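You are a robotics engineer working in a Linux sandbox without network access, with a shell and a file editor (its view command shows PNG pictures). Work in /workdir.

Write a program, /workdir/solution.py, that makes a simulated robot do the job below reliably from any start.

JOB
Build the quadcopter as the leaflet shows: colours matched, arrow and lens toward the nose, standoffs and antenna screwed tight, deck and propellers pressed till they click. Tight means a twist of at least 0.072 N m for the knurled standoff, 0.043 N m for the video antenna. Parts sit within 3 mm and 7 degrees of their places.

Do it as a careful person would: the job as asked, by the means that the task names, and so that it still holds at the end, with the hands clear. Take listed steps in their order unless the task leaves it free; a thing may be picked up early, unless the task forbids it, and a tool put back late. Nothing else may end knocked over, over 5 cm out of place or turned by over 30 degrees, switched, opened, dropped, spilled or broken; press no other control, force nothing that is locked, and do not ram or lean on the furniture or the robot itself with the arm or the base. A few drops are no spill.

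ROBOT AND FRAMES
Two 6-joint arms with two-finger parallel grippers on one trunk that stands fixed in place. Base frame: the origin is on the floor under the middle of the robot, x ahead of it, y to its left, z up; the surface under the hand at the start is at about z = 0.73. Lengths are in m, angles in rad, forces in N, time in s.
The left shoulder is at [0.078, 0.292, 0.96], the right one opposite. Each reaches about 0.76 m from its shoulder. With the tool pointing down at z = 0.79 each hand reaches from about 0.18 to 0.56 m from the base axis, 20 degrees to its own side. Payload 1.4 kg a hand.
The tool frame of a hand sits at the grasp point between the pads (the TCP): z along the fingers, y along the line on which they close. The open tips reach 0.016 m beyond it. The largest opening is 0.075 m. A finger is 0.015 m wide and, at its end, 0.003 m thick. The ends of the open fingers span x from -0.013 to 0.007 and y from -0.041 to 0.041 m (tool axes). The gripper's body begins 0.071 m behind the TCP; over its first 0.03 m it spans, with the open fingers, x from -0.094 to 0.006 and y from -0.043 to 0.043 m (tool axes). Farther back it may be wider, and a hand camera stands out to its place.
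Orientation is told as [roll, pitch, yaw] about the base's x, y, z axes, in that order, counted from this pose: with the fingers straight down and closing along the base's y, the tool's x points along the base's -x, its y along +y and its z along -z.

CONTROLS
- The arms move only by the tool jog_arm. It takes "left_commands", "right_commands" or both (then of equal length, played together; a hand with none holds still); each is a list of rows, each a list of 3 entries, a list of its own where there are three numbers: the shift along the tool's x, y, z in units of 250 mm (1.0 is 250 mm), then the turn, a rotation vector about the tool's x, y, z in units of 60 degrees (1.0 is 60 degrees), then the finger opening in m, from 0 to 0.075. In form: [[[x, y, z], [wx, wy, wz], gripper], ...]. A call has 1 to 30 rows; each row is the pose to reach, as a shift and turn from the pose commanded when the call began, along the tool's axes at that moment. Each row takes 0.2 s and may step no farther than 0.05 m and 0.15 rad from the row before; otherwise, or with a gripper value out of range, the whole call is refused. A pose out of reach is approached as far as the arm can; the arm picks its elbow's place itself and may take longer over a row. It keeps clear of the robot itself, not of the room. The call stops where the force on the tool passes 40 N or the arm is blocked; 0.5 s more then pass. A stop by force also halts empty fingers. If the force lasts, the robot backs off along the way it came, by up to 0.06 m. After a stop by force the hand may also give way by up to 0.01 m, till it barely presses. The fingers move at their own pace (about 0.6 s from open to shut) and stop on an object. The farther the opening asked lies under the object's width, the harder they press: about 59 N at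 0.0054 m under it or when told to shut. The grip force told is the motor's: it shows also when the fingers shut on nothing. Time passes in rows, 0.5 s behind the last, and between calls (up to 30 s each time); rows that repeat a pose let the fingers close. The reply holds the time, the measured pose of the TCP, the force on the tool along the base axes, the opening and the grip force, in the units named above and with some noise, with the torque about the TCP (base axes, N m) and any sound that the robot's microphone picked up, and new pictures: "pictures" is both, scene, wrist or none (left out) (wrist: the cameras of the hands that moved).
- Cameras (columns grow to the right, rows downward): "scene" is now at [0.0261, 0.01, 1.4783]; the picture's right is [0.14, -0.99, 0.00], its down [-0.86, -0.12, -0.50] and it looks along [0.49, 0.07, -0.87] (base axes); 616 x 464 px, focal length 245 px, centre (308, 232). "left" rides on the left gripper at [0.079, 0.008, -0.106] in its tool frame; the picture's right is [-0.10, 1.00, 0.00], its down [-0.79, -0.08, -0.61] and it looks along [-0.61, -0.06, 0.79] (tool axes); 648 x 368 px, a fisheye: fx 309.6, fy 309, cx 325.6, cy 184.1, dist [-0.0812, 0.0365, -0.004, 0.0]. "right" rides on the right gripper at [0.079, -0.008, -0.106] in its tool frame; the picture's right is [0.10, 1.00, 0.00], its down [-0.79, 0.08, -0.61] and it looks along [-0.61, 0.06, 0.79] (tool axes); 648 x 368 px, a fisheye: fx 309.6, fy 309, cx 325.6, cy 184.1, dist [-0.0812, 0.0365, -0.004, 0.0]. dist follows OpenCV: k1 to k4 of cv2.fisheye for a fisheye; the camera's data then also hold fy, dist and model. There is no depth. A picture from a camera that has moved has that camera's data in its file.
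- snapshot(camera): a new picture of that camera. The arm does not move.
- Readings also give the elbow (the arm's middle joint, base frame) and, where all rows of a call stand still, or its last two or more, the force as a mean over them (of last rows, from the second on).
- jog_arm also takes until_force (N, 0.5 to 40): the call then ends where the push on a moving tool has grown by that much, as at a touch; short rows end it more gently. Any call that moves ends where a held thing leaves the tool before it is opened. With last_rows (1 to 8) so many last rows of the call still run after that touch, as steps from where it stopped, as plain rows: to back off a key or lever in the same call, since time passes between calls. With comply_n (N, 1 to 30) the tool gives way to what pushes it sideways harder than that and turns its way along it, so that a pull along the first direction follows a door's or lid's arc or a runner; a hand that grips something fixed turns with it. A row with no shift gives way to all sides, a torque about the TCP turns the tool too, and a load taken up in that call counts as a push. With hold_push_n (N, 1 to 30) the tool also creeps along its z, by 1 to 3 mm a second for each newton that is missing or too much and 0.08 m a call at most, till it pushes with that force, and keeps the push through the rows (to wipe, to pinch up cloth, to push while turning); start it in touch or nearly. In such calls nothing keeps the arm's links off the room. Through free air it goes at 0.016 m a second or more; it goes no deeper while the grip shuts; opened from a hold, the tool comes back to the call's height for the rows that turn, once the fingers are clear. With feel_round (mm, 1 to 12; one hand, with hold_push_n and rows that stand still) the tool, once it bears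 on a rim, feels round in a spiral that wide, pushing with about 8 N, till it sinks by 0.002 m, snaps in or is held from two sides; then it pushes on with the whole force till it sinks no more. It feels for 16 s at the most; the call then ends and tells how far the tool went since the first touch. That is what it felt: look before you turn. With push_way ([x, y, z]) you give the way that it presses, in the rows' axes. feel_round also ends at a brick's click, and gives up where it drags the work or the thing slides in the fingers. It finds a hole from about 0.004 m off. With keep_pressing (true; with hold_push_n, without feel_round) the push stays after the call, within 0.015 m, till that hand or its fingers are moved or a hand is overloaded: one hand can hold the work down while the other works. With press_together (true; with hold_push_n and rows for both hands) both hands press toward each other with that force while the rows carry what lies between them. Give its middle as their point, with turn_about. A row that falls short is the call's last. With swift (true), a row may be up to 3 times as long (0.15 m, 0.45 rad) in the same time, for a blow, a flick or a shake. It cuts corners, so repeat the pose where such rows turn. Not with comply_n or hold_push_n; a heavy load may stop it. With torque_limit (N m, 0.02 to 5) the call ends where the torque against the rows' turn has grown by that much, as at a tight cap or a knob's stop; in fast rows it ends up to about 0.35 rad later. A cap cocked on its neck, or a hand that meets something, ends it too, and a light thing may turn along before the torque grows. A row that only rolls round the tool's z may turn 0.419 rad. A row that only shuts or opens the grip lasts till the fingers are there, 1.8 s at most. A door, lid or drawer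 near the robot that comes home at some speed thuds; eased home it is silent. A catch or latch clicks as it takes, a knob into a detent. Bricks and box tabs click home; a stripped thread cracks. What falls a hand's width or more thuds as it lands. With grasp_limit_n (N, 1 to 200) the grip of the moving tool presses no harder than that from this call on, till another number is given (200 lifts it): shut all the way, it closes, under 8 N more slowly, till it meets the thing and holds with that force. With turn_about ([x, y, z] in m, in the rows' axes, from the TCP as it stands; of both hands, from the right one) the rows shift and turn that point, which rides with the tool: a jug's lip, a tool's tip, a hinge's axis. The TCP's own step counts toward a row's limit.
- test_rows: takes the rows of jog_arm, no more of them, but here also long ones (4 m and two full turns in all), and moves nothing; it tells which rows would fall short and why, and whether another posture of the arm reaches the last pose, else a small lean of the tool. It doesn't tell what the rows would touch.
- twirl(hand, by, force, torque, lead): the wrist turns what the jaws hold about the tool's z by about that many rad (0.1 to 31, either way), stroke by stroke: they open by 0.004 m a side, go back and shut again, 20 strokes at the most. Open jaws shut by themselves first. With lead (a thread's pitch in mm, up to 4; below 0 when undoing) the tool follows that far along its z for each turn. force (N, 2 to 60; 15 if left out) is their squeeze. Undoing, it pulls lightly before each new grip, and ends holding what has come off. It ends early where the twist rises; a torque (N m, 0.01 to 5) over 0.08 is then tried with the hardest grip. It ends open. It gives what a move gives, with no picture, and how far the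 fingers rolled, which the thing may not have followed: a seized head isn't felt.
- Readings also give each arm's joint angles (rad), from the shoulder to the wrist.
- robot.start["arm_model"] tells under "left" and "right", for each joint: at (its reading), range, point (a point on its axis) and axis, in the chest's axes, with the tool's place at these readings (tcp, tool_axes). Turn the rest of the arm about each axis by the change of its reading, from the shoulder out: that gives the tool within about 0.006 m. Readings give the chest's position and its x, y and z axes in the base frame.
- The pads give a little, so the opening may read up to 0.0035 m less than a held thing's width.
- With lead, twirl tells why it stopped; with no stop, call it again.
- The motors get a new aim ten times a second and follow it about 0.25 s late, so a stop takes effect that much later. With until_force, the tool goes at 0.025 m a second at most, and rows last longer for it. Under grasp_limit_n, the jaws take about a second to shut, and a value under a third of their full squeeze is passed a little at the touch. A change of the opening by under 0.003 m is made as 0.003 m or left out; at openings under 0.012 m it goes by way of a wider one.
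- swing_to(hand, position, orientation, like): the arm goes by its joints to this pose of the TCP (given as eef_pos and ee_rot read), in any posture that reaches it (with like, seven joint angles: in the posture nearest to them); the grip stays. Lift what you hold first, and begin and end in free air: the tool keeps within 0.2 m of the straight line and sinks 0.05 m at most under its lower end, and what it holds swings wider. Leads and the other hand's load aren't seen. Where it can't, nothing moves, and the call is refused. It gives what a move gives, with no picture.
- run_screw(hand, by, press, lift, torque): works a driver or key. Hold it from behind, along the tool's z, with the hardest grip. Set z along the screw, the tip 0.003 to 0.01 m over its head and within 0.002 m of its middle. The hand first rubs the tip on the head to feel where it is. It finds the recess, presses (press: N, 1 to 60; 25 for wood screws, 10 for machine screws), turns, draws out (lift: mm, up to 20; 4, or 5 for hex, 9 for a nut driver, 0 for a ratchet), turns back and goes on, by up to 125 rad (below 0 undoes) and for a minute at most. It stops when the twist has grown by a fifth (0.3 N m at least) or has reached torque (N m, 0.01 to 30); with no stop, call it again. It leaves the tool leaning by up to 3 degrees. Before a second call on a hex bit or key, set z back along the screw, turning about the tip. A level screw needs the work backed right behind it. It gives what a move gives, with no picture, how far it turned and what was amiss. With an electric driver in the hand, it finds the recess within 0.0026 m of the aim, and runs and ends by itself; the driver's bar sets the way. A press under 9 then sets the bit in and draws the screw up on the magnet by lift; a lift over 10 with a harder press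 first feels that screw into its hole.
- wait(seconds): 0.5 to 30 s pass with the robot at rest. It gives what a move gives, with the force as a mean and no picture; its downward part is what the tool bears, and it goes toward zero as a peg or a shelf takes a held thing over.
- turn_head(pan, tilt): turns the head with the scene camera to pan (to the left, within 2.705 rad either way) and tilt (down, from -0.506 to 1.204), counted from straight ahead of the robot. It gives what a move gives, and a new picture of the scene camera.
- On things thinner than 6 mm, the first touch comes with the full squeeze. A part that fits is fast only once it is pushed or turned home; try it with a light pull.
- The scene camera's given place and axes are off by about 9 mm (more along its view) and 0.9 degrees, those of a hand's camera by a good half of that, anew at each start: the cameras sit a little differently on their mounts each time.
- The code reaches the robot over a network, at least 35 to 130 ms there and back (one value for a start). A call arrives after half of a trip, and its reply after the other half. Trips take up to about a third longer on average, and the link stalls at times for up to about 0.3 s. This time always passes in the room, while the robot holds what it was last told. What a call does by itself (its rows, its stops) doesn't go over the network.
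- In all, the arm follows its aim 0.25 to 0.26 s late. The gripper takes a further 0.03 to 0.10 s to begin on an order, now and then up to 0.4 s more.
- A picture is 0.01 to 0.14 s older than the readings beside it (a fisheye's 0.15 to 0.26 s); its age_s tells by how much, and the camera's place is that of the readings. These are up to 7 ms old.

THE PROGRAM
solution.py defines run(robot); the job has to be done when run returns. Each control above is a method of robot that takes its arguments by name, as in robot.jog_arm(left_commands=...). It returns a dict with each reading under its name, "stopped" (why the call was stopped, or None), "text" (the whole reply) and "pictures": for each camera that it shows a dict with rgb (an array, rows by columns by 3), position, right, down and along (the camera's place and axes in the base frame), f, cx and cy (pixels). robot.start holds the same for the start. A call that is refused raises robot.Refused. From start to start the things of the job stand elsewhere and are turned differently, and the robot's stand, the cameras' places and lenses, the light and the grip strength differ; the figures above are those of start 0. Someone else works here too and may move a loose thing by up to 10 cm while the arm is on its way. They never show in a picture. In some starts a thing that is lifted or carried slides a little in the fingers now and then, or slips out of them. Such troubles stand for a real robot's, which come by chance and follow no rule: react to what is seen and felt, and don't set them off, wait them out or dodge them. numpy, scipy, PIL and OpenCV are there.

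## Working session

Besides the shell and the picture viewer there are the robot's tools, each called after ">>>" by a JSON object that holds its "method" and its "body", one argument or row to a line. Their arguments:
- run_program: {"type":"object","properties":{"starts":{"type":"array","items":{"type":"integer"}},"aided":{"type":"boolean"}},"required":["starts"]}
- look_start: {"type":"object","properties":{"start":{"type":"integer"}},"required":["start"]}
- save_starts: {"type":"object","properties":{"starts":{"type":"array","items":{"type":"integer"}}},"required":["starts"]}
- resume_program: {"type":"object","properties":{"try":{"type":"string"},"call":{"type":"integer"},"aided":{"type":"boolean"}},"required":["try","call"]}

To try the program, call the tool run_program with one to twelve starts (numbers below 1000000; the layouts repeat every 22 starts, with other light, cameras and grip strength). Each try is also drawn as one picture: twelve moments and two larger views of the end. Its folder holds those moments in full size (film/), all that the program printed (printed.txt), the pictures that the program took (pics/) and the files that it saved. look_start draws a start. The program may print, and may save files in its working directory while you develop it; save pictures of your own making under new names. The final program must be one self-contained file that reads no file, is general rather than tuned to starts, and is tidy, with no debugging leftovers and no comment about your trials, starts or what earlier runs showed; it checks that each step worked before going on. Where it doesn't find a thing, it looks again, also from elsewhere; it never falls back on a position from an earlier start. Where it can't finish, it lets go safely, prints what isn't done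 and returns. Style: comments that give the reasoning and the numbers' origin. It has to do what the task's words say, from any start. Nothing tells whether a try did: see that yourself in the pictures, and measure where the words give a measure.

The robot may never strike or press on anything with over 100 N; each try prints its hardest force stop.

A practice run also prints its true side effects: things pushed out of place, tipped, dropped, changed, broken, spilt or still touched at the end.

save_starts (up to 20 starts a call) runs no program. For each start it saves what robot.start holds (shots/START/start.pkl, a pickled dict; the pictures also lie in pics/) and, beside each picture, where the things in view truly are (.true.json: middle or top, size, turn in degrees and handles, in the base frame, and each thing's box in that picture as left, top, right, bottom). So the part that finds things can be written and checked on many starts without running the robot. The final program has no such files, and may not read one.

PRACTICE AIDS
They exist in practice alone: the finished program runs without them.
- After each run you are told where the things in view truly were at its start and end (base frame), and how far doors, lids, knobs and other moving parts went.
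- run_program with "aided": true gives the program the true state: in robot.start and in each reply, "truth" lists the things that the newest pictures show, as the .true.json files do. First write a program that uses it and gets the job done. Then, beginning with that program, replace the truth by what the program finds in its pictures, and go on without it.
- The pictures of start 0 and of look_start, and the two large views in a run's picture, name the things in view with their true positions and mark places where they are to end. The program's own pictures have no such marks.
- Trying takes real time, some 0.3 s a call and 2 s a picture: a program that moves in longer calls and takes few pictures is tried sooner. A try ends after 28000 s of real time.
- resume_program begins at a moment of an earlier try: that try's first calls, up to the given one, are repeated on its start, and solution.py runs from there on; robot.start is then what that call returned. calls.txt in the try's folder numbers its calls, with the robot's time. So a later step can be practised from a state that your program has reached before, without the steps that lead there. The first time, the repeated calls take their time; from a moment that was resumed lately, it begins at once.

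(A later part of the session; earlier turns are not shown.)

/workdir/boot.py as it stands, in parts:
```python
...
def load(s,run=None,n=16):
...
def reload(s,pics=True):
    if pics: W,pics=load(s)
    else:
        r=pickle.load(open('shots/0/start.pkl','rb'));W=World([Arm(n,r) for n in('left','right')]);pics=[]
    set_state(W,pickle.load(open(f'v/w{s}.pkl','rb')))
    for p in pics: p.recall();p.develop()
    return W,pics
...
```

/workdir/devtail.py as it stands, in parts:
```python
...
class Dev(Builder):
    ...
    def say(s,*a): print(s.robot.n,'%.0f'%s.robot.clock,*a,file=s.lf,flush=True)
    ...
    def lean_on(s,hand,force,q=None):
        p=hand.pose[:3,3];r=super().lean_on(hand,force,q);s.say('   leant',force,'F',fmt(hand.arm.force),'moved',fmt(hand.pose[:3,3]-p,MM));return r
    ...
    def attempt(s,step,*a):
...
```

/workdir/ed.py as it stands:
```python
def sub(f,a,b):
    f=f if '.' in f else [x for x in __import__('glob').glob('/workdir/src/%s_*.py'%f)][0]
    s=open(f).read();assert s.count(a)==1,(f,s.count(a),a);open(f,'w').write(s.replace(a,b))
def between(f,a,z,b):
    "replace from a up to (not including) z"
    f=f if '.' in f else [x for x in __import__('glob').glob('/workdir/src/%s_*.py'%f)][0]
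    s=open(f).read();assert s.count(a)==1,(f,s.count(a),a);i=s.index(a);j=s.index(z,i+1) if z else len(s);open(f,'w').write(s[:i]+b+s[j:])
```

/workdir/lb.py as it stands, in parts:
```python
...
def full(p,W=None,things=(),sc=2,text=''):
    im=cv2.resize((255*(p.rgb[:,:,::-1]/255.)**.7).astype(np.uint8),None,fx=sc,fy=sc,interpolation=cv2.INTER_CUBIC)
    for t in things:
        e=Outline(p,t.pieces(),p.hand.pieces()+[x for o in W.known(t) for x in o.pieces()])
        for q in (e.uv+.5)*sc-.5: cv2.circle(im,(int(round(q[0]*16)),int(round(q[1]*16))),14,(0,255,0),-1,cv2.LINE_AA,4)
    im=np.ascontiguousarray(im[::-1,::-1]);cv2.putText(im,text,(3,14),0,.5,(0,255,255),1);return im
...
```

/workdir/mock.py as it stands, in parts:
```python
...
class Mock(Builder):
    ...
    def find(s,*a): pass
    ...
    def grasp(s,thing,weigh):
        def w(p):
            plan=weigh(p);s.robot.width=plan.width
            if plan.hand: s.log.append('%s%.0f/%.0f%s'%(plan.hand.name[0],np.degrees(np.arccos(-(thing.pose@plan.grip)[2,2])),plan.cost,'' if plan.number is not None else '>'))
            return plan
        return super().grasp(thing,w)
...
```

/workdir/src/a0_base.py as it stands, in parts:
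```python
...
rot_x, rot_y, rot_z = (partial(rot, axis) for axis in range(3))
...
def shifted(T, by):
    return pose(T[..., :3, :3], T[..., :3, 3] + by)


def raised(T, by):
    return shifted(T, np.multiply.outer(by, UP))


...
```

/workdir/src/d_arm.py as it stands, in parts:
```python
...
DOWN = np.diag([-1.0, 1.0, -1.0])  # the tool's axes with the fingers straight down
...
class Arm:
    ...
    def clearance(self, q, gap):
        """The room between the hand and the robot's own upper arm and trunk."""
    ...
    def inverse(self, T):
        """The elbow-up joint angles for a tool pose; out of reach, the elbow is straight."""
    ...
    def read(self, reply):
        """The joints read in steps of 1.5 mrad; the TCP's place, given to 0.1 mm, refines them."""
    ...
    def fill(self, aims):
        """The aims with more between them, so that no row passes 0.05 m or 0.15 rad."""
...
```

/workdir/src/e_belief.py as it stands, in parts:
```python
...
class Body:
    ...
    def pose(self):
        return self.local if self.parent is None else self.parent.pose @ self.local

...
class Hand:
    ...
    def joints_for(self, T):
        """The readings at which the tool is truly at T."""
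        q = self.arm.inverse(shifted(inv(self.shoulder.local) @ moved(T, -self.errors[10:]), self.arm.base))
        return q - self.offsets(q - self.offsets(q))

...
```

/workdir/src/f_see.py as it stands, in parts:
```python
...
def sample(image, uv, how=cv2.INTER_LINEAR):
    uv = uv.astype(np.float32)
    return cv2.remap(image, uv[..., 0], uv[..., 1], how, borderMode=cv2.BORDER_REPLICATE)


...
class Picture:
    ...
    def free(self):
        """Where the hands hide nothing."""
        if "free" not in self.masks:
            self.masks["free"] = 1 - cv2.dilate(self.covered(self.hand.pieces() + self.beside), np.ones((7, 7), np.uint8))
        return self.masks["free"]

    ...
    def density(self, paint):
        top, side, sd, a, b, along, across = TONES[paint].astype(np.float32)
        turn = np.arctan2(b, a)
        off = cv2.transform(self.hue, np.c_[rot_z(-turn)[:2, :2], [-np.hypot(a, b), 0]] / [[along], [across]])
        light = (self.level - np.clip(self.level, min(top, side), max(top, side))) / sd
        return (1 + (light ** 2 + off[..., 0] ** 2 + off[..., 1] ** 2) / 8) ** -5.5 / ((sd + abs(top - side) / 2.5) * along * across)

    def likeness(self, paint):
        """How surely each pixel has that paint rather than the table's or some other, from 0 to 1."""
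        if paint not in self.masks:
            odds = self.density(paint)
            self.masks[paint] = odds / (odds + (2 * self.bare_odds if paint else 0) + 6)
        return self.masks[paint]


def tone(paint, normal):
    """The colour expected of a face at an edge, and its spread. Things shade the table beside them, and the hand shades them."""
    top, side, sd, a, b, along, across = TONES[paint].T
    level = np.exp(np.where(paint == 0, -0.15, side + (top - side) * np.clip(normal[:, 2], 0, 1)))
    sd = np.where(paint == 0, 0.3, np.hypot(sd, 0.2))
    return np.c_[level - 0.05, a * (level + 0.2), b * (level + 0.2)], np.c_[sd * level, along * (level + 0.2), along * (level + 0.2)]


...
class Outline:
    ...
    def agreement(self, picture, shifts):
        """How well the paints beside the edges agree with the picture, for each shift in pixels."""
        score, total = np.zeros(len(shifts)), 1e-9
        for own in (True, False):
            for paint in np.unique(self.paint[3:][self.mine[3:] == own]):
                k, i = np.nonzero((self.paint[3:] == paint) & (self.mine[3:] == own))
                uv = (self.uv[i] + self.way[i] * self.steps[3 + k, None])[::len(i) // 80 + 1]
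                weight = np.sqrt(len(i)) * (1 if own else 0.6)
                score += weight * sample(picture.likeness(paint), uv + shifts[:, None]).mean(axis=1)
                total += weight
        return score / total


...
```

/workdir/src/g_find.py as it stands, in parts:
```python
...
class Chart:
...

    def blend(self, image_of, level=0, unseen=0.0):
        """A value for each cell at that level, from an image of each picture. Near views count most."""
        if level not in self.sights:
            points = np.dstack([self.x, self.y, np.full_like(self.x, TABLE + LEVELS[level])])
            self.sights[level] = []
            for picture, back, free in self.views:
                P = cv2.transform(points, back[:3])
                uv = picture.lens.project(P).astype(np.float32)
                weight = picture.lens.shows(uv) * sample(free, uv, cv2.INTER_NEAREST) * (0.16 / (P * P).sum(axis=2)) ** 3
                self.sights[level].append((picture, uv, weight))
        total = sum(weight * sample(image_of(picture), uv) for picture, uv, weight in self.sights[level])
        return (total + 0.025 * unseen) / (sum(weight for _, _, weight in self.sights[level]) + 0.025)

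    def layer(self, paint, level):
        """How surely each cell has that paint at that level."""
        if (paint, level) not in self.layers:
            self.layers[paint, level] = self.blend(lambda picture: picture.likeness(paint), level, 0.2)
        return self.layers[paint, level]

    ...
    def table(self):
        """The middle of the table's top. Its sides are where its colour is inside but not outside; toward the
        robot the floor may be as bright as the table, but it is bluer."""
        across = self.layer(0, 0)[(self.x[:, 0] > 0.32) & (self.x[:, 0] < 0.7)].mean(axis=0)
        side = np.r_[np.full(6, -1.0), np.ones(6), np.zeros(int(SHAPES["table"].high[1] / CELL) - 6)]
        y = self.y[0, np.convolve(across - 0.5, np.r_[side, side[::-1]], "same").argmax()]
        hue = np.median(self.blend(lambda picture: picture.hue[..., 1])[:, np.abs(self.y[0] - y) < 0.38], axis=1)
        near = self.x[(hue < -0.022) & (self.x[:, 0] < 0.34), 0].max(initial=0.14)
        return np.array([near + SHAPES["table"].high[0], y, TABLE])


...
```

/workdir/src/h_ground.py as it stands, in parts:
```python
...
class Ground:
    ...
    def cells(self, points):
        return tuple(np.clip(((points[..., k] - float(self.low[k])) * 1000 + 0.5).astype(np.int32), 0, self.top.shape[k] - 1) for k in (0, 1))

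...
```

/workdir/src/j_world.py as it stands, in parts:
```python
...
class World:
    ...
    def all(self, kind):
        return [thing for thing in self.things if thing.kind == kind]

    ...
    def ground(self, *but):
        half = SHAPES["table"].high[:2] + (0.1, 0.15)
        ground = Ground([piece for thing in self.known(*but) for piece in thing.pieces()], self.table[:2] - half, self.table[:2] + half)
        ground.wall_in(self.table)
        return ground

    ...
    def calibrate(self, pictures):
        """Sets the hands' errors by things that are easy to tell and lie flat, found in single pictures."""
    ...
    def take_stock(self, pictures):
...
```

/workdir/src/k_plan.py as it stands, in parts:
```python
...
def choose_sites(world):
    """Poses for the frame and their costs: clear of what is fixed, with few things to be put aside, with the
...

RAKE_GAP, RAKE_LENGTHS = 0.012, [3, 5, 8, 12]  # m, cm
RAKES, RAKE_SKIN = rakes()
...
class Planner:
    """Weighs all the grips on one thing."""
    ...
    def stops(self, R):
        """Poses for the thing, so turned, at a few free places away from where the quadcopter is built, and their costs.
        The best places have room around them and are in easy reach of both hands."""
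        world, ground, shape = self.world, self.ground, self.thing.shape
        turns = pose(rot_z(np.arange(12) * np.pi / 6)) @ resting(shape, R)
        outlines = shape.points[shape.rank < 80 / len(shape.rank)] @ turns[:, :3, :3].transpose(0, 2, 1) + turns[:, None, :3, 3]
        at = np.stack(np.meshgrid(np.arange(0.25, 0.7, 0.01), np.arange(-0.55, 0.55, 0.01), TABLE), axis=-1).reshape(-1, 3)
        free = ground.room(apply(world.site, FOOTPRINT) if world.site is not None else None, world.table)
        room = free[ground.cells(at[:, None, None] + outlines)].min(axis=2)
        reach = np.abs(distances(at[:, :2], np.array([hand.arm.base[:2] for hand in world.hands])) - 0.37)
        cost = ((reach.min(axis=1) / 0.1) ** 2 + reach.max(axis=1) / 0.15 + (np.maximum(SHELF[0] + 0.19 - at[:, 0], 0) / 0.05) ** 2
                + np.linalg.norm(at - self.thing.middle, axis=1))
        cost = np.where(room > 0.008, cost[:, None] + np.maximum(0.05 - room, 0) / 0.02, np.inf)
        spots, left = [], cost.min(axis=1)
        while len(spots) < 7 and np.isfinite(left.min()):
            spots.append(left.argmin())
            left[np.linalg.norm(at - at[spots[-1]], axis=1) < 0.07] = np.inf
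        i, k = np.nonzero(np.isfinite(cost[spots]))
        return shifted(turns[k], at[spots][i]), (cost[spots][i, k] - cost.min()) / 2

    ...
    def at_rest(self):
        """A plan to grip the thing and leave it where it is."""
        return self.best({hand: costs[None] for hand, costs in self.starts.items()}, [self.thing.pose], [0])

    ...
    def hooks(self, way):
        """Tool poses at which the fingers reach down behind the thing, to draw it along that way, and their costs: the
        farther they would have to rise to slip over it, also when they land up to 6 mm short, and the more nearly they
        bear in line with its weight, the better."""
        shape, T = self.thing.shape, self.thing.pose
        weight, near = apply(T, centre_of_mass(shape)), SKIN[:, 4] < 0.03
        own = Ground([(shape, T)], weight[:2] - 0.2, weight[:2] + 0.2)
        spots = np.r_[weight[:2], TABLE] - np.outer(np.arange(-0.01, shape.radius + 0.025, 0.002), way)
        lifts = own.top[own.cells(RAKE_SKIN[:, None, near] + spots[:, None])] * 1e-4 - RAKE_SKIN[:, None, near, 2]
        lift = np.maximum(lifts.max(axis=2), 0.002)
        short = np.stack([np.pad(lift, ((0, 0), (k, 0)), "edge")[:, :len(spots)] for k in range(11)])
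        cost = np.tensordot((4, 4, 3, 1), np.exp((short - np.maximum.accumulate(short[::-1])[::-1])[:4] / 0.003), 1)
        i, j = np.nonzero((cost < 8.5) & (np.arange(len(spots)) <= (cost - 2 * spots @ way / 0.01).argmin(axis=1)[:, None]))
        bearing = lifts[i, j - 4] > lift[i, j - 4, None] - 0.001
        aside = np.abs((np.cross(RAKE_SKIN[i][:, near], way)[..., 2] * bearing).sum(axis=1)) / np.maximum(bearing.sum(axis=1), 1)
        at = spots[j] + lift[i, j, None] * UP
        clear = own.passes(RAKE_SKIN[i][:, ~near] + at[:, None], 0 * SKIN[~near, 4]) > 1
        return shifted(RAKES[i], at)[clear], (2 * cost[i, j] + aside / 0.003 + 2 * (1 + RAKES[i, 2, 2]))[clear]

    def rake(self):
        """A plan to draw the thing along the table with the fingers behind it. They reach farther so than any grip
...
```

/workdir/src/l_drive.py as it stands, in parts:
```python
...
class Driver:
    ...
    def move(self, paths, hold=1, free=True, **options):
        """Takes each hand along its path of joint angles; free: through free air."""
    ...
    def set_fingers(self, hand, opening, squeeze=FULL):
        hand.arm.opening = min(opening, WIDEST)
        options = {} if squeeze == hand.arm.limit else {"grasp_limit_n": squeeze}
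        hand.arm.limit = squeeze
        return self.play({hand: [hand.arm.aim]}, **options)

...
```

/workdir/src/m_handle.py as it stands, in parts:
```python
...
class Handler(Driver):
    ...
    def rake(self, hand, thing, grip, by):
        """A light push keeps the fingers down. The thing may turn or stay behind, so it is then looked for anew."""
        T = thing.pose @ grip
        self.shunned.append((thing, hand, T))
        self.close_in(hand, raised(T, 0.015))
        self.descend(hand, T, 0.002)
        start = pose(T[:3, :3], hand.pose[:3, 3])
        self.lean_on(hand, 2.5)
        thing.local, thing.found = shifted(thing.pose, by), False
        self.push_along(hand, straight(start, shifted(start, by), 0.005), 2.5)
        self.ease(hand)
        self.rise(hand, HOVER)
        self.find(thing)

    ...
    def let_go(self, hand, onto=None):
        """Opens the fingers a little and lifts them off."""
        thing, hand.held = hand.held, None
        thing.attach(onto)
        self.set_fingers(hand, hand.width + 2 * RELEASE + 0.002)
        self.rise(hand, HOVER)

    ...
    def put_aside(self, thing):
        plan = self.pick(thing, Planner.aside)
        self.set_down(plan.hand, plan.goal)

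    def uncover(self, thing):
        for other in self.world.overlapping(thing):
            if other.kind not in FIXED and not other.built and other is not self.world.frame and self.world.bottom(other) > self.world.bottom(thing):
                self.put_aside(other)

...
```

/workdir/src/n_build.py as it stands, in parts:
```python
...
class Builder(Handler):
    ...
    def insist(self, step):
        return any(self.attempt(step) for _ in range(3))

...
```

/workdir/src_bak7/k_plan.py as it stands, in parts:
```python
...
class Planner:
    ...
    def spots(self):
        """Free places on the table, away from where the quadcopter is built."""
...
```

>>> {"method": "run_program", "body": {
  "starts": [24,25,26,28,30,100]
}}

```text
start 24: the program did not end by itself; ended at 26 s after 32 calls; force stops 0; side effects: none; picture: runs/017_start24/film.png
truly, at the start (base frame, m): quadcopter frame middle [0.354, -0.122, 0.745], turned -84.0 degrees; red motor arm middle [0.342, -0.018, 0.748], turned -176.0 degrees; blue motor arm middle [0.289, 0.095, 0.748], turned -68.0 degrees; red motor arm middle [0.21, 0.082, 0.748], turned 87.0 degrees; blue motor arm middle [0.622, 0.341, 0.748], turned -180.0 degrees; arm clamp plate middle [0.339, -0.319, 0.754], turned 8.0 degrees; green power board middle [0.188, -0.117, 0.734], turned 147.0 degrees; flight controller middle [0.325, -0.336, 0.736], turned -121.0 degrees; nose camera middle [0.474, -0.134, 0.741], turned -143.0 degrees; radio receiver middle [0.233, -0.237, 0.739], turned 90.0 degrees; small flight battery middle [0.481, -0.346, 0.743], turned -78.0 degrees; red propeller middle [0.204, 0.258, 0.739], turned 80.0 degrees; blue propeller middle [0.279, 0.442, 0.739], turned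 175.0 degrees; red propeller middle [0.332, 0.374, 0.739], turned -165.0 degrees; blue propeller middle [0.426, 0.276, 0.739], turned -29.0 degrees; knurled standoff middle [0.561, -0.346, 0.736], turned 0.0 degrees
truly, at the end (base frame, m): quadcopter frame middle [0.354, -0.122, 0.745], turned -84.0 degrees; red motor arm middle [0.342, -0.018, 0.748], turned -176.0 degrees; blue motor arm middle [0.289, 0.095, 0.748], turned -68.0 degrees; red motor arm middle [0.21, 0.082, 0.748], turned 87.0 degrees; blue motor arm middle [0.622, 0.341, 0.748], turned -180.0 degrees; arm clamp plate middle [0.339, -0.319, 0.754], turned 8.0 degrees; green power board middle [0.188, -0.117, 0.734], turned 147.0 degrees; flight controller middle [0.325, -0.336, 0.736], turned -121.0 degrees; nose camera middle [0.474, -0.134, 0.741], turned -143.0 degrees; radio receiver middle [0.233, -0.237, 0.739], turned 90.0 degrees; small flight battery middle [0.481, -0.346, 0.743], turned -78.0 degrees; red propeller middle [0.204, 0.258, 0.739], turned 80.0 degrees; blue propeller middle [0.279, 0.442, 0.739], turned 175.0 degrees; red propeller middle [0.332, 0.374, 0.739], turned -165.0 degrees; blue propeller middle [0.426, 0.276, 0.739], turned -29.0 degrees; knurled standoff middle [0.561, -0.346, 0.736], turned 0.0 degrees

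start 25: the program ran to its end; ended at 110 s after 59 calls; force stops 0; side effects: none; picture: runs/017_start25/film.png
truly, at the start (base frame, m): quadcopter frame middle [0.324, -0.033, 0.745], turned 13.0 degrees; red motor arm middle [0.393, 0.335, 0.748], turned 148.0 degrees; blue motor arm middle [0.441, 0.477, 0.748], turned -20.0 degrees; red motor arm middle [0.309, 0.145, 0.748], turned -106.0 degrees; blue motor arm middle [0.684, 0.314, 0.748], turned 125.0 degrees; arm clamp plate middle [0.446, -0.137, 0.745], turned -74.0 degrees; green power board middle [0.628, -0.028, 0.734], turned 53.0 degrees; flight controller middle [0.533, 0.096, 0.736], turned -159.0 degrees; nose camera middle [0.635, -0.173, 0.741], turned 69.0 degrees; radio receiver middle [0.771, -0.391, 0.739], turned -28.0 degrees; small flight battery middle [0.541, -0.062, 0.743], turned 125.0 degrees; red propeller middle [0.517, 0.341, 0.739], turned -116.0 degrees; blue propeller middle [0.436, 0.12, 0.739], turned -115.0 degrees; red propeller middle [0.57, 0.192, 0.739], turned -173.0 degrees; blue propeller middle [0.658, 0.429, 0.739], turned 25.0 degrees; knurled standoff middle [0.367, -0.336, 0.736], turned -147.0 degrees
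truly, at the end (base frame, m): quadcopter frame middle [0.324, -0.033, 0.745], turned 13.0 degrees; red motor arm middle [0.393, 0.335, 0.748], turned 148.0 degrees; blue motor arm middle [0.441, 0.477, 0.748], turned -20.0 degrees; red motor arm middle [0.309, 0.145, 0.748], turned -106.0 degrees; blue motor arm middle [0.684, 0.314, 0.748], turned 125.0 degrees; arm clamp plate middle [0.446, -0.137, 0.745], turned -74.0 degrees; green power board middle [0.628, -0.028, 0.734], turned 53.0 degrees; flight controller middle [0.533, 0.096, 0.736], turned -159.0 degrees; nose camera middle [0.635, -0.173, 0.741], turned 69.0 degrees; radio receiver middle [0.692, -0.318, 0.739], turned -32.0 degrees; small flight battery middle [0.541, -0.062, 0.743], turned 125.0 degrees; red propeller middle [0.517, 0.341, 0.739], turned -116.0 degrees; blue propeller middle [0.436, 0.12, 0.739], turned -115.0 degrees; red propeller middle [0.57, 0.192, 0.739], turned -173.0 degrees; blue propeller middle [0.658, 0.429, 0.739], turned 25.0 degrees; knurled standoff middle [0.367, -0.336, 0.736], turned -147.0 degrees
receiver True;

start 26: the program ran to its end; ended at 398 s after 167 calls; force stops 0; side effects: none; picture: runs/017_start26/film.png
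truly, at the start (base frame, m): quadcopter frame middle [0.468, 0.097, 0.745], turned 85.0 degrees; red motor arm middle [0.628, 0.126, 0.748], turned -127.0 degrees; blue motor arm middle [0.676, 0.396, 0.748], turned -21.0 degrees; red motor arm middle [0.5, 0.365, 0.754], turned 84.0 degrees; blue motor arm middle [0.377, 0.195, 0.748], turned 10.0 degrees; arm clamp plate middle [0.507, -0.039, 0.743], turned -42.0 degrees; green power board middle [0.34, 0.057, 0.734], turned -165.0 degrees; flight controller middle [0.356, -0.326, 0.736], turned 88.0 degrees; nose camera middle [0.366, -0.253, 0.741], turned 38.0 degrees; radio receiver middle [0.426, -0.055, 0.739], turned 94.0 degrees; red propeller middle [0.391, 0.415, 0.739], turned -108.0 degrees; blue propeller middle [0.517, 0.536, 0.739], turned 97.0 degrees; red propeller middle [0.328, 0.321, 0.739], turned 99.0 degrees; blue propeller middle [0.745, 0.49, 0.739], turned 6.0 degrees; knurled standoff middle [0.457, -0.425, 0.736], turned -89.0 degrees; knurled standoff middle [0.339, -0.089, 0.736], turned 174.0 degrees
truly, at the end (base frame, m): quadcopter frame middle [0.468, 0.097, 0.745], turned 85.0 degrees; red motor arm middle [0.628, 0.126, 0.748], turned -127.0 degrees; blue motor arm middle [0.676, 0.396, 0.748], turned -21.0 degrees; red motor arm middle [0.5, 0.365, 0.754], turned 84.0 degrees; blue motor arm middle [0.377, 0.195, 0.748], turned 10.0 degrees; arm clamp plate middle [0.507, -0.039, 0.743], turned -42.0 degrees; green power board middle [0.34, 0.057, 0.734], turned -165.0 degrees; flight controller middle [0.356, -0.326, 0.736], turned 88.0 degrees; nose camera middle [0.366, -0.253, 0.741], turned 38.0 degrees; radio receiver middle [0.426, -0.055, 0.739], turned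 94.0 degrees; small flight battery middle [0.753, -0.327, 0.743], turned -123.0 degrees; red propeller middle [0.391, 0.415, 0.739], turned -108.0 degrees; blue propeller middle [0.517, 0.536, 0.739], turned 97.0 degrees; red propeller middle [0.328, 0.321, 0.739], turned 99.0 degrees; blue propeller middle [0.745, 0.49, 0.739], turned 6.0 degrees; knurled standoff middle [0.457, -0.425, 0.736], turned -89.0 degrees
standoff True; battery True;

start 28: the program ran to its end; ended at 250 s after 103 calls; force stops 0; side effects: none; picture: runs/017_start28/film.png
truly, at the start (base frame, m): quadcopter frame middle [0.37, -0.061, 0.745], turned 2.0 degrees; red motor arm middle [0.353, 0.2, 0.754], turned 93.0 degrees; blue motor arm middle [0.561, 0.237, 0.748], turned -179.0 degrees; red motor arm middle [0.639, 0.346, 0.748], turned -117.0 degrees; blue motor arm middle [0.363, 0.083, 0.748], turned -16.0 degrees; arm clamp plate middle [0.587, -0.203, 0.743], turned 47.0 degrees; green power board middle [0.323, -0.247, 0.734], turned -126.0 degrees; flight controller middle [0.77, -0.407, 0.736], turned -60.0 degrees; nose camera middle [0.386, -0.397, 0.741], turned -87.0 degrees; radio receiver middle [0.542, -0.366, 0.739], turned 107.0 degrees; small flight battery middle [0.689, -0.301, 0.743], turned 137.0 degrees; red propeller middle [0.477, 0.303, 0.739], turned 20.0 degrees; blue propeller middle [0.428, 0.394, 0.739], turned -178.0 degrees; red propeller middle [0.619, -0.053, 0.739], turned -113.0 degrees; blue propeller middle [0.283, 0.21, 0.739], turned 106.0 degrees; knurled standoff middle [0.479, -0.119, 0.736], turned 65.0 degrees
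truly, at the end (base frame, m): quadcopter frame middle [0.37, -0.061, 0.745], turned 2.0 degrees; red motor arm middle [0.353, 0.2, 0.754], turned 93.0 degrees; blue motor arm middle [0.561, 0.237, 0.748], turned -179.0 degrees; red motor arm middle [0.639, 0.346, 0.748], turned -117.0 degrees; blue motor arm middle [0.363, 0.083, 0.748], turned -16.0 degrees; arm clamp plate middle [0.587, -0.203, 0.743], turned 47.0 degrees; green power board middle [0.323, -0.247, 0.734], turned -126.0 degrees; flight controller middle [0.649, -0.356, 0.736], turned -90.0 degrees; nose camera middle [0.386, -0.397, 0.741], turned -87.0 degrees; radio receiver middle [0.542, -0.366, 0.739], turned 107.0 degrees; small flight battery middle [0.689, -0.301, 0.743], turned 137.0 degrees; red propeller middle [0.477, 0.303, 0.739], turned 20.0 degrees; blue propeller middle [0.428, 0.394, 0.739], turned -178.0 degrees; red propeller middle [0.619, -0.053, 0.739], turned -113.0 degrees; blue propeller middle [0.283, 0.21, 0.739], turned 106.0 degrees; knurled standoff middle [0.479, -0.119, 0.736], turned 65.0 degrees
standoff True; flight controller True;

start 30: the program ran to its end; ended at 286 s after 117 calls; force stops 0; side effects: none; picture: runs/017_start30/film.png
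truly, at the start (base frame, m): quadcopter frame middle [0.357, -0.031, 0.745], turned -10.0 degrees; red motor arm middle [0.529, 0.0, 0.748], turned -148.0 degrees; blue motor arm middle [0.502, 0.251, 0.748], turned 4.0 degrees; red motor arm middle [0.384, 0.153, 0.748], turned 0.0 degrees; blue motor arm middle [0.546, 0.146, 0.748], turned -175.0 degrees; arm clamp plate middle [0.286, -0.223, 0.746], turned 70.0 degrees; green power board middle [0.75, -0.465, 0.734], turned 113.0 degrees; flight controller middle [0.466, -0.09, 0.736], turned -159.0 degrees; nose camera middle [0.586, -0.349, 0.741], turned 110.0 degrees; radio receiver middle [0.659, -0.363, 0.739], turned 127.0 degrees; small flight battery middle [0.559, -0.133, 0.743], turned 118.0 degrees; red propeller middle [0.396, 0.434, 0.739], turned 167.0 degrees; blue propeller middle [0.413, 0.33, 0.739], turned -91.0 degrees; red propeller middle [0.591, 0.346, 0.739], turned -32.0 degrees; blue propeller middle [0.653, 0.219, 0.739], turned -88.0 degrees; knurled standoff middle [0.626, -0.43, 0.736], turned 168.0 degrees
truly, at the end (base frame, m): quadcopter frame middle [0.357, -0.031, 0.745], turned -10.0 degrees; red motor arm middle [0.529, 0.0, 0.748], turned -148.0 degrees; blue motor arm middle [0.502, 0.251, 0.748], turned 4.0 degrees; red motor arm middle [0.384, 0.153, 0.748], turned 0.0 degrees; blue motor arm middle [0.546, 0.146, 0.748], turned -175.0 degrees; arm clamp plate middle [0.286, -0.223, 0.746], turned 70.0 degrees; green power board middle [0.73, -0.438, 0.734], turned 89.0 degrees; flight controller middle [0.466, -0.09, 0.736], turned -159.0 degrees; nose camera middle [0.586, -0.349, 0.741], turned 110.0 degrees; radio receiver middle [0.659, -0.363, 0.739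], turned 127.0 degrees; small flight battery middle [0.559, -0.133, 0.743], turned 118.0 degrees; red propeller middle [0.396, 0.434, 0.739], turned 167.0 degrees; blue propeller middle [0.413, 0.33, 0.739], turned -91.0 degrees; red propeller middle [0.591, 0.346, 0.739], turned -32.0 degrees; blue propeller middle [0.653, 0.219, 0.739], turned -88.0 degrees; knurled standoff middle [0.626, -0.43, 0.736], turned 168.0 degrees
standoff True; standoff True; power board True;

start 100: the program ran to its end; ended at 108 s after 60 calls; force stops 0; side effects: none; picture: runs/017_start100/film.png
truly, at the start (base frame, m): quadcopter frame middle [0.542, -0.075, 0.745], turned -180.0 degrees; red motor arm middle [0.425, 0.204, 0.754], turned 90.0 degrees; blue motor arm middle [0.556, 0.066, 0.748], turned 7.0 degrees; red motor arm middle [0.367, 0.095, 0.748], turned -85.0 degrees; blue motor arm middle [0.361, 0.252, 0.748], turned 94.0 degrees; arm clamp plate middle [0.407, -0.357, 0.743], turned -86.0 degrees; green power board middle [0.351, -0.451, 0.734], turned -78.0 degrees; flight controller middle [0.759, -0.369, 0.736], turned -141.0 degrees; nose camera middle [0.378, -0.248, 0.741], turned 81.0 degrees; radio receiver middle [0.537, -0.551, 0.739], turned -92.0 degrees; small flight battery middle [0.356, -0.188, 0.743], turned 132.0 degrees; red propeller middle [0.44, 0.056, 0.739], turned 114.0 degrees; blue propeller middle [0.512, 0.256, 0.739], turned 124.0 degrees; red propeller middle [0.661, 0.248, 0.739], turned -29.0 degrees; blue propeller middle [0.708, 0.358, 0.739], turned 159.0 degrees; knurled standoff middle [0.362, -0.481, 0.74], turned -83.0 degrees
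truly, at the end (base frame, m): quadcopter frame middle [0.542, -0.075, 0.745], turned -180.0 degrees; red motor arm middle [0.425, 0.204, 0.754], turned 90.0 degrees; blue motor arm middle [0.556, 0.066, 0.748], turned 7.0 degrees; red motor arm middle [0.367, 0.095, 0.748], turned -85.0 degrees; blue motor arm middle [0.361, 0.252, 0.748], turned 94.0 degrees; arm clamp plate middle [0.407, -0.357, 0.743], turned -86.0 degrees; green power board middle [0.351, -0.451, 0.734], turned -78.0 degrees; flight controller middle [0.679, -0.293, 0.736], turned -150.0 degrees; nose camera middle [0.378, -0.248, 0.741], turned 81.0 degrees; radio receiver middle [0.537, -0.551, 0.739], turned -92.0 degrees; small flight battery middle [0.356, -0.188, 0.743], turned 132.0 degrees; red propeller middle [0.44, 0.056, 0.739], turned 114.0 degrees; blue propeller middle [0.512, 0.256, 0.739], turned 124.0 degrees; red propeller middle [0.661, 0.248, 0.739], turned -29.0 degrees; blue propeller middle [0.708, 0.358, 0.739], turned 159.0 degrees; knurled standoff middle [0.362, -0.481, 0.74], turned -83.0 degrees
flight controller True;
```

```bash
cd /workdir; cat runs/017_start24/printed.txt | tail -5; cat runs/017_start24/log.txt; tail -2 runs/017_start24/calls.txt; dmesg 2>/dev/null | tail -3; free -m; cat /sys/fs/cgroup/memory.events 2>/dev/null; ./lq 017_26 0 200 170 | head -120
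```

```text
0 0 STEP set_up cpu 2
31 25.9 s snapshot
32 25.9 s snapshot
               total        used        free      shared  buff/cache   available
Mem:            3984         343        3670          13         188        3641
Swap:              0           0           0
0 STEP set_up cpu 2
33 found 
33 STEP standoff cpu 61
37 fit standoff q0.72 n68 [1.5 2.6 -0.3][-1.3 -1.1 -1.8]
37 SLIDE standoff [656 -428 736] by [-28 11 0] right lean 46 roll -31
39 descended 1 [1.2 -0.4 1.2] F [0.9 0.2 1.4]
40 leant 2.5 F [-3.7 0.3 3.6] moved [1.0 0.2 -2.4]
41 pushed 2.5 F [3.1 -1.1 0.6] M [0.02 -0.02 0.03] miss [1.6 -0.9 -1.5][0.2 -0.5 -0.0] gap 11.7 
43 look_at [628 -416 736]
52 missing []
52 slid [-25 8 0]
55 fit standoff q0.78 n70 [0.4 -0.7 0.9][-0.1 -0.1 -0.2]
55 SLIDE standoff [632 -420 736] by [21 21 0] right lean 37 roll -25
57 descended 1 [-0.7 0.1 0.0] F [2.5 -0.1 -0.3]
58 leant 2.5 F [-0.9 0.3 4.2] moved [-0.0 0.8 -1.9]
59 pushed 2.5 F [-4.1 -1.5 3.8] M [-0.04 0.00 0.01] miss [-10.8 -12.2 -1.6][-1.5 2.1 -1.3] gap 11.5 
61 look_at [653 -399 736]
70 missing []
70 slid [7 5 -0]
73 fit standoff q0.74 n79 [-0.9 -0.4 -0.7][-0.5 0.5 -0.5]
73 SLIDE standoff [639 -415 736] by [-74 31 0] right lean 52 roll 34
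75 descended 1 [0.9 1.0 1.4] F [-2.8 0.2 1.9]
76 leant 2.5 F [1.2 -0.4 2.5] moved [0.4 0.3 -1.3]
77 pushed 2.5 F [2.1 -0.8 0.6] M [-0.05 0.03 -0.02] miss [-2.3 -1.9 -4.2][-0.2 0.6 -0.3] gap 11.7 
79 look_at [565 -384 736]
90 missing []
90 slid [-30 1 0]
93 fit standoff q0.79 n73 [0.1 0.9 -0.2][-0.3 -0.3 -0.7]
93 SLIDE standoff [609 -413 736] by [-120 0 0] right lean 25 roll -17
95 descended 1 [-1.6 0.9 -0.9] F [-3.7 0.0 0.3]
96 leant 2.5 F [2.5 0.4 4.8] moved [-0.4 1.0 -0.9]
97 pushed 2.5 F [2.4 0.5 0.6] M [0.01 -0.04 -0.04] miss [9.2 5.0 2.3][0.9 -1.9 0.5] gap 11.7 
99 look_at [489 -413 736]
110 missing []
110 slid [-108 13 0]
110 plan standoff [501 -401 736] right lean 30 cost 2.6 to 0 [504 -383 736] pad [3.3 -3.3 11.5] w 12
114 fit standoff q0.77 n62 [-0.7 1.8 -0.6][0.3 -0.0 -0.5]
116 descended 1 [-0.6 0.4 0.1] F [-1.8 0.5 0.9]
117 gripped, gap 10.8 of 12.0
119 STEP battery cpu 105
123 fit battery q0.85 n195 [0.3 -0.4 0.3][0.2 0.1 -0.1]
123 SLIDE battery [758 -348 743] by [0 50 0] right lean 57 roll 36
127 descended 2 [1.5 0.5 1.1] F [-3.5 0.3 1.9]
128 leant 2.5 F [-2.6 0.5 3.7] moved [-0.3 2.1 -1.4]
129 pushed 2.5 F [-4.6 -2.0 3.0] M [-0.01 -0.06 -0.03] miss [-1.8 -14.5 -1.1][-1.2 0.4 -2.0] gap 11.7 
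131 look_at [758 -298 743]
140 missing []
140 slid [3 24 0]
142 fit battery q0.91 n210 [1.5 -1.3 0.4][0.2 0.2 -0.1]
142 SLIDE battery [761 -324 743] by [-21 -21 0] right lean 52 roll 52
146 descended 3 [5.4 -0.4 4.0] F [-0.9 -1.1 1.6]
147 leant 2.5 F [2.2 0.7 3.4] moved [1.0 1.9 -0.9]
148 pushed 2.5 F [5.4 0.0 0.8] M [-0.03 0.03 -0.02] miss [2.1 12.4 1.5][0.4 -0.6 1.4] gap 11.5 
150 look_at [740 -345 743]
158 missing []
158 slid [-14 -8 0]
158 plan battery [747 -332 744] right lean 53 cost 10.4 to 0 [747 -332 730] pad [0.0 26.0 30.5] w 30
160 fit battery q0.88 n155 [0.5 1.0 0.3][-0.1 0.0 -0.1]
163 descended 2 [-0.5 -0.6 -6.5] F [-0.6 -0.2 0.5]
164 gripped, gap 29.2 of 30.0
166 STEP withdraw cpu 125
```

```bash
cd /workdir && for s in 25 28 30 100; do echo == $s; ./lq 017_$s 0 200 150 | grep -v -e missing -e look_at -e leant -e STEP -e found; done; cat > e2.py <<'EOF'
import resource
exec(open('boot.py').read())
m=lambda:resource.getrusage(resource.RUSAGE_SELF).ru_maxrss//1024
print('import',m());W,pics=load(46);print('loaded',m());W.calibrate(pics);print('calibrated',m());W.take_stock(pics);print('stock',m())
del pics
t=W.all('standoff')[0];P=Planner(W,t);P.rake();print('rake',m())
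choose_sites(W);print('sites',m())
EOF
python3 e2.py
```

```text
== 25
36 fit receiver q0.93 n61 [1.0 -1.2 2.0][0.2 -1.1 0.7]
36 SLIDE receiver [769 -397 740] by [-85 85 0] right lean 57 roll 57
39 descended 1 [2.4 0.5 0.5] F [-3.1 0.0 1.0]
41 pushed 2.5 F [2.4 -2.1 0.9] M [0.02 0.03 0.03] miss [1.9 -8.2 1.0][-0.4 -0.4 -1.4] gap 12.0 
50 slid [-77 72 -0]
50 plan receiver [691 -325 739] right lean 38 cost 2.6 to 0 [691 -325 730] pad [11.0 0.0 12.9] w 16
53 fit receiver q0.90 n52 [1.0 1.5 0.6][-0.3 0.0 -0.3]
55 descended 1 [-1.6 -0.0 -2.9] F [-2.8 -0.1 1.1]
56 gripped, gap 15.0 of 16.0
== 28
36 fit standoff q0.67 n81 [0.2 -0.2 0.3][0.0 0.8 1.0]
36 SLIDE standoff [369 -559 736] by [-11 28 0] right lean 37 roll -37
38 descended 1 [-1.3 1.9 0.7] F [-0.2 1.6 1.2]
40 pushed 2.5 F [1.6 -2.0 1.6] M [0.02 0.00 0.00] miss [6.2 -3.7 4.3][-1.2 -1.8 -0.1] gap 11.3 
50 slid [-4 15 0]
50 plan standoff [365 -544 736] right lean 23 cost 3.9 to 0 [348 -548 736] pad [-2.3 -2.3 21.8] w 12
53 fit standoff q0.75 n73 [1.3 1.8 0.7][0.0 0.1 -0.4]
56 descended 2 [0.6 -0.0 -1.1] F [0.1 0.2 1.2]
57 gripped, gap 10.6 of 12.0
63 fit flight controller q0.77 n257 [1.4 -2.6 -0.1][0.3 -0.7 0.4]
63 SLIDE flight controller [764 -405 736] by [-111 46 0] right lean 57 roll 57
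65 descended 1 [0.8 -1.0 0.2] F [-5.7 0.4 1.8]
67 pushed 2.5 F [1.6 -0.3 0.9] M [0.00 -0.02 0.00] miss [0.2 -4.0 1.6][0.1 -0.4 -0.4] gap 11.3 
78 slid [-67 20 0]
81 fit flight controller q0.79 n313 [-0.4 -0.9 -0.5][0.2 -0.1 0.1]
81 SLIDE flight controller [697 -385 736] by [-74 31 0] right lean 46 roll 31
83 descended 1 [-0.7 -1.2 -1.1] F [0.8 -1.1 0.4]
85 pushed 2.5 F [2.3 -0.8 0.2] M [-0.01 -0.04 0.00] miss [2.2 -6.2 0.7][-0.5 -0.3 -0.8] gap 11.6 
95 slid [-52 31 0]
95 plan flight controller [645 -354 736] right lean 30 cost 2.1 to 0 [645 -354 730] pad [0.0 0.0 11.3] w 36
97 fit flight controller q0.81 n216 [0.3 0.9 -0.0][-0.0 -0.0 -0.0]
99 descended 1 [-1.3 -0.7 -1.3] F [0.1 -0.1 1.0]
100 gripped, gap 34.9 of 36.0
== 30
36 fit standoff q0.76 n65 [0.8 0.2 0.4][0.3 0.5 0.6]
36 SLIDE standoff [460 -509 736] by [21 21 0] right lean 46 roll -31
38 descended 1 [-0.1 -0.3 0.4] F [-0.8 0.2 0.5]
40 pushed 2.5 F [-4.2 -1.8 5.4] M [0.02 -0.03 0.01] miss [-18.0 -13.4 -2.9][-1.9 3.0 -3.4] gap 11.7 
53 slid [3 1 -0]
53 plan standoff [463 -508 736] right lean 45 cost 12.0 to 0 [447 -501 736] pad [-4.6 -7.2 18.0] w 36
56 fit standoff q0.80 n65 [0.3 -0.3 0.2][-0.3 0.0 -0.3]
58 descended 1 [1.2 -0.0 -0.8] F [-1.2 1.1 0.5]
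59 gripped, gap 35.1 of 36.0
64 fit standoff q0.65 n76 [-1.2 -0.5 -0.2][0.0 0.9 0.7]
64 SLIDE standoff [327 -527 736] by [-19 46 0] right lean 52 roll -52
66 descended 1 [-0.8 -0.2 0.4] F [-0.7 0.7 0.8]
68 pushed 2.5 F [0.7 -0.4 -2.4] M [-0.05 -0.03 -0.01] miss [-2.3 2.4 -3.3][0.6 -0.2 -0.2] gap 12.0 
79 slid [-1 16 0]
79 plan standoff [326 -511 736] right lean 30 cost 8.1 to 0 [308 -511 736] pad [0.0 -5.0 18.0] w 36
83 fit standoff q0.75 n55 [-0.2 0.2 -0.2][-0.2 -0.0 0.2]
86 descended 1 [0.4 0.7 0.5] F [0.1 1.0 0.6]
87 gripped, gap 35.1 of 36.0
94 fit power board q0.81 n538 [1.8 -0.1 2.1][0.1 -0.2 0.2]
94 SLIDE power board [743 -473 734] by [-35 35 0] right lean 57 roll 57
96 descended 1 [-0.6 0.3 -0.4] F [-1.1 0.4 0.5]
98 pushed 2.5 F [3.3 -2.0 0.3] M [0.03 0.05 0.01] miss [-1.2 -8.5 2.0][-0.4 -0.4 -1.2] gap 12.0 
108 slid [-20 28 0]
108 plan power board [723 -445 734] right lean 45 cost 4.2 to 0 [723 -445 730] pad [0.0 8.0 10.0] w 36
111 fit power board q0.79 n366 [1.2 -0.3 0.4][0.2 0.1 0.2]
113 descended 1 [0.5 -0.1 1.6] F [0.7 0.8 1.2]
114 gripped, gap 35.1 of 36.0
== 100
36 fit flight controller q0.81 n265 [0.8 -2.3 0.5][0.5 0.1 -0.0]
36 SLIDE flight controller [762 -367 736] by [-85 85 0] right lean 57 roll 57
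39 descended 1 [0.6 0.1 1.4] F [-2.9 0.6 2.0]
41 pushed 2.5 F [2.5 -1.1 1.0] M [0.00 0.06 0.00] miss [1.9 -7.7 2.1][-0.2 -0.8 -1.2] gap 12.2 
52 slid [-78 74 -0]
52 plan flight controller [684 -293 736] right lean 38 cost 2.6 to 0 [684 -293 730] pad [0.0 0.0 11.3] w 36
54 fit flight controller q0.76 n220 [0.3 0.7 0.2][0.0 -0.0 0.2]
56 descended 1 [-1.6 0.1 -2.1] F [-1.9 -0.5 0.6]
57 gripped, gap 34.8 of 36.0
import 124
loaded 133
calibrated 394
stock 778
rake 778
sites 778
```

```bash
cd /workdir && cat > e1.py <<'EOF'
from ed import *
between('f','''    def likeness(self, paint):''','''def tone(''','''    def likeness(self, paint, uv):
        """How surely these pixels have that paint rather than the table's or some other, from 0 to 1."""
        if paint not in self.masks:
            odds = self.density(paint)
            self.masks[paint] = np.rint(255 * odds / (odds + (2 * self.bare_odds if paint else 0) + 6)).astype(np.uint8)
        return sample(self.masks[paint], uv) * np.float32(1 / 255)


''')
sub('f','sample(picture.likeness(paint), uv + shifts[:, None])','picture.likeness(paint, uv + shifts[:, None])')
sub('g','''    def blend(self, image_of, level=0, unseen=0.0):
        """A value for each cell at that level, from an image of each picture. Near views count most."""''','''    def blend(self, value_at, level=0, unseen=0.0):
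        """A value for each cell at that level, from the values at its pixels in the pictures. Near views count most."""''')
sub('g','sample(image_of(picture), uv)','value_at(picture, uv)')
sub('g','lambda picture: picture.likeness(paint), level','lambda picture, uv: picture.likeness(paint, uv), level')
sub('g','lambda picture: picture.hue[..., 1])','lambda picture, uv: sample(picture.hue[..., 1], uv))')
sub('k','''        return shifted(RAKES[i], at)[clear], (2 * cost[i, j] + aside / 0.003 + 2 * (1 + RAKES[i, 2, 2]))[clear]
''','''        digging = np.maximum(RAKES[i, :3, 2] @ way, 0)  # a finger that points the way jams against the table
        return shifted(RAKES[i], at)[clear], (2 * cost[i, j] + aside / 0.003 + 2 * (1 + RAKES[i, 2, 2]) + 25 * digging)[clear]
''')
sub('k','[3, 5, 8, 12]','[4, 6, 9, 12]')
sub('m','self.lean_on(hand, 2.5)','self.lean_on(hand, 2)')
sub('m','0.005), 2.5)','0.005), 2)')
EOF
./py e1.py; grep -n "likeness" src/*.py *.py | grep -v "^solution\|^e1" | cut -c1-120; python3 e2.py;  ./py t6.py 48 52 | cut -c1-600
```

```text
src/f_see.py:118:    def likeness(self, paint, uv):
src/f_see.py:213:                score += weight * picture.likeness(paint, uv + shifts[:, None]).mean(axis=1)
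src/g_find.py:70:            self.layers[paint, level] = self.blend(lambda picture, uv: picture.likeness(paint, uv), lev
import 124
loaded 133
calibrated 289
stock 557
rake 647
sites 727
48 standoff (0.66 -0.43 r0.612 wall 14) inf -> r 60 lean 46 roll -31 by [-37.  15.] 4.9s tip z 5.7 rise[0, 2, 3, 4, 6, 3]
52 board (0.74 -0.48 r0.704 wall 66) inf -> r 28 lean 57 roll 36 by [-46. 111.] 4.8s tip z 6.5 rise[0, 1, 1, 2, 2, 2] | standoff (0.46 -0.51 r0.451 wall 32) 11 -> r 10 lean 46 roll -31 by [-55.  23.] 5.4s tip z 2.0 rise[0, 2, 4, 5, 7, 9] | standoff (0.33 -0.53 r0.352 wall 14) 16 -> r 10 lean 37 roll -37 by [-42.  42.] 5.9s tip z 3.5 rise[0, 2, 4, 5, 8, 8]
```

```bash
cd /workdir && cat > e2.py <<'EOF'
import tracemalloc
exec(open('boot.py').read())
W,_=reload(52,False)
def peak(name,f):
    tracemalloc.start();t=time.time();f();print(name,tracemalloc.get_traced_memory()[1]>>20,'MB %.1fs'%(time.time()-t));tracemalloc.stop()
peak('sites',lambda:choose_sites(W))
t=W.all('power board')[0];P=Planner(W,t)
peak('rest',P.at_rest);peak('ways',P.ways_out);peak('hooks',lambda:P.hooks(np.array([1.,0,0])));peak('rake',P.rake)
t=W.all('red arm')[0];P=Planner(W,t);peak('aside',P.aside);peak('stops',lambda:P.stops(np.eye(3)))
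t=W.all('red propeller')[0];P=Planner(W,t);peak('hooks',lambda:P.hooks(np.array([1.,0,0])))
EOF
python3 e2.py; cat py
```

```text
sites 167 MB 2.8s
rest 46 MB 0.2s
ways 19 MB 0.6s
hooks 170 MB 0.5s
rake 170 MB 11.1s
aside 188 MB 1.8s
stops 188 MB 2.4s
hooks 268 MB 1.6s
#!/bin/bash
export MALLOC_TRIM_THRESHOLD_=2000000000 MALLOC_MMAP_THRESHOLD_=1000000000 MALLOC_TOP_PAD_=100000000 OMP_NUM_THREADS=1 OPENBLAS_NUM_THREADS=1
exec python3 "$@"
```

```bash
cd /workdir && cat > e1.py <<'EOF'
from ed import *
sub('k','''        lifts = own.top[own.cells(RAKE_SKIN[:, None, near] + spots[:, None])] * 1e-4 - RAKE_SKIN[:, None, near, 2]
''','''        lifts = np.stack([own.top[own.cells(RAKE_SKIN[:, near] + spot)] * np.float32(1e-4) - RAKE_SKIN[:, near, 2] for spot in spots], axis=1)
''')
sub('k','''        room = free[ground.cells(at[:, None, None] + outlines)].min(axis=2)
''','''        at = at[free[ground.cells(at)] > 0.01]
        room = np.stack([free[ground.cells(at[:, None] + outline)].min(axis=1) for outline in outlines], axis=1)
''')
sub('k','''        while len(spots) < 7 and np.isfinite(left.min()):''','''        while len(spots) < 7 and np.isfinite(left).any():''')
sub('k','(cost[spots][i, k] - cost.min()) / 2','(cost[spots][i, k] - cost.min(initial=99)) / 2')
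EOF
./py e1.py; python3 e2.py
```

```text
sites 167 MB 4.1s
rest 46 MB 0.2s
ways 19 MB 0.6s
hooks 96 MB 1.3s
rake 99 MB 7.8s
aside 47 MB 1.5s
stops 14 MB 0.2s
hooks 124 MB 0.9s
```

```bash
cd /workdir && cat > t9.py <<'EOF'
exec(open('boot.py').read())
W,_=reload(46,False);t=W.all('power board')[0]
for o in W.things:
    if o.kind in ('frame','red arm','blue arm'): o.found=False
for wary in (0,-.004,-.008,-.012):
    for h in W.hands: h.arm.wary=wary
    P=Planner(W,t);p=P.at_rest();r=P.rake()
    for x in (p,r):
        if x.hand and np.isfinite(x.cost):
            T=t.pose@x.grip;q=x.hand.joints_for(T);print(wary,x.hand.name,'%.1f'%x.cost,'w',x.width,'z axis',T[:3,2].round(2),'y',T[:3,1].round(2),'clear',[round(float(x.hand.arm.clearance(x.hand.joints_for(raised(T,d)),.043))*1000) for d in (0,.02,.045,.08)],((x.goal-t.pose)[:2,3]*1000).round())
        else: print(wary,'none')
EOF
./py t9.py
```

```text
0 none
0 none
-0.004 none
-0.004 none
-0.008 none
-0.008 right 24.9 w 0.0 z axis [-0.43  0.43 -0.8 ] y [0.1  0.9  0.43] clear [5, 8, 5, -2] [34. 83.]
-0.012 right 4.6 w 0.036000000000000004 z axis [-0.32  0.21 -0.92] y [0.54 0.84 0.01] clear [8, 8, 3, 3] [0. 0.]
-0.012 right 9.0 w 0.0 z axis [-0.42  0.   -0.91] y [ 0.  1. -0.] clear [15, 20, 7, 6] [ 0. 60.]
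```

```bash
cd /workdir && cat > exr.py <<'EOF'


def run(robot):
    B=Dev(robot);B.insist(B.set_up);W=B.world
    if abs(W.table[0]-.352-.155)<.012 and abs(W.table[1]+.027)<.01:
        h=W.hands[1];A=h.arm
        for gap in (.075,.043,.012):
            B.move({h:[A.inverse(pose(rot_z(np.pi/2)@DOWN,(.36,-.1,.83)))]},3);B.set_fingers(h,gap)
            for ask in (gap,.075 if gap<.07 else .012):
                for R in (rot_y(.5)@rot_z(np.pi/2)@DOWN,rot_z(np.pi/2)@DOWN):
                    q=A.inverse(pose(R,np.c_[np.linspace(.3,.15,16),np.full(16,-.1),np.full(16,.825)]))
                    rows=A.fill(q);r=B.robot.test_rows(right_commands=A.rows(rows,ask));k=r['text'].find('(row')
                    B.say(gap,ask,len(rows)-16,r['text'][k:k+90],[round(float(c)*1000) for c in A.clearance(q,.04)][6:])
    def step(kind):
        t=W.all(kind)[0];B.find(t);B.uncover(t)
        if kind=='clamp plate': B.put_aside(t)
        else: B.let_go(B.grasp(t,Planner.at_rest).hand)
    for kind in ('clamp plate','flight controller','power board'):
        if kind=='power board' and abs(W.table[0]-.352-.155)<.012:
            for h in W.hands: h.arm.wary=-.012
        if B.robot.clock<400: print(kind,any(B.attempt(step,kind) for _ in range(2)),end='; ')
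    B.insist(B.withdraw)
EOF
./mk exr.py
```

```text
(no output)
```

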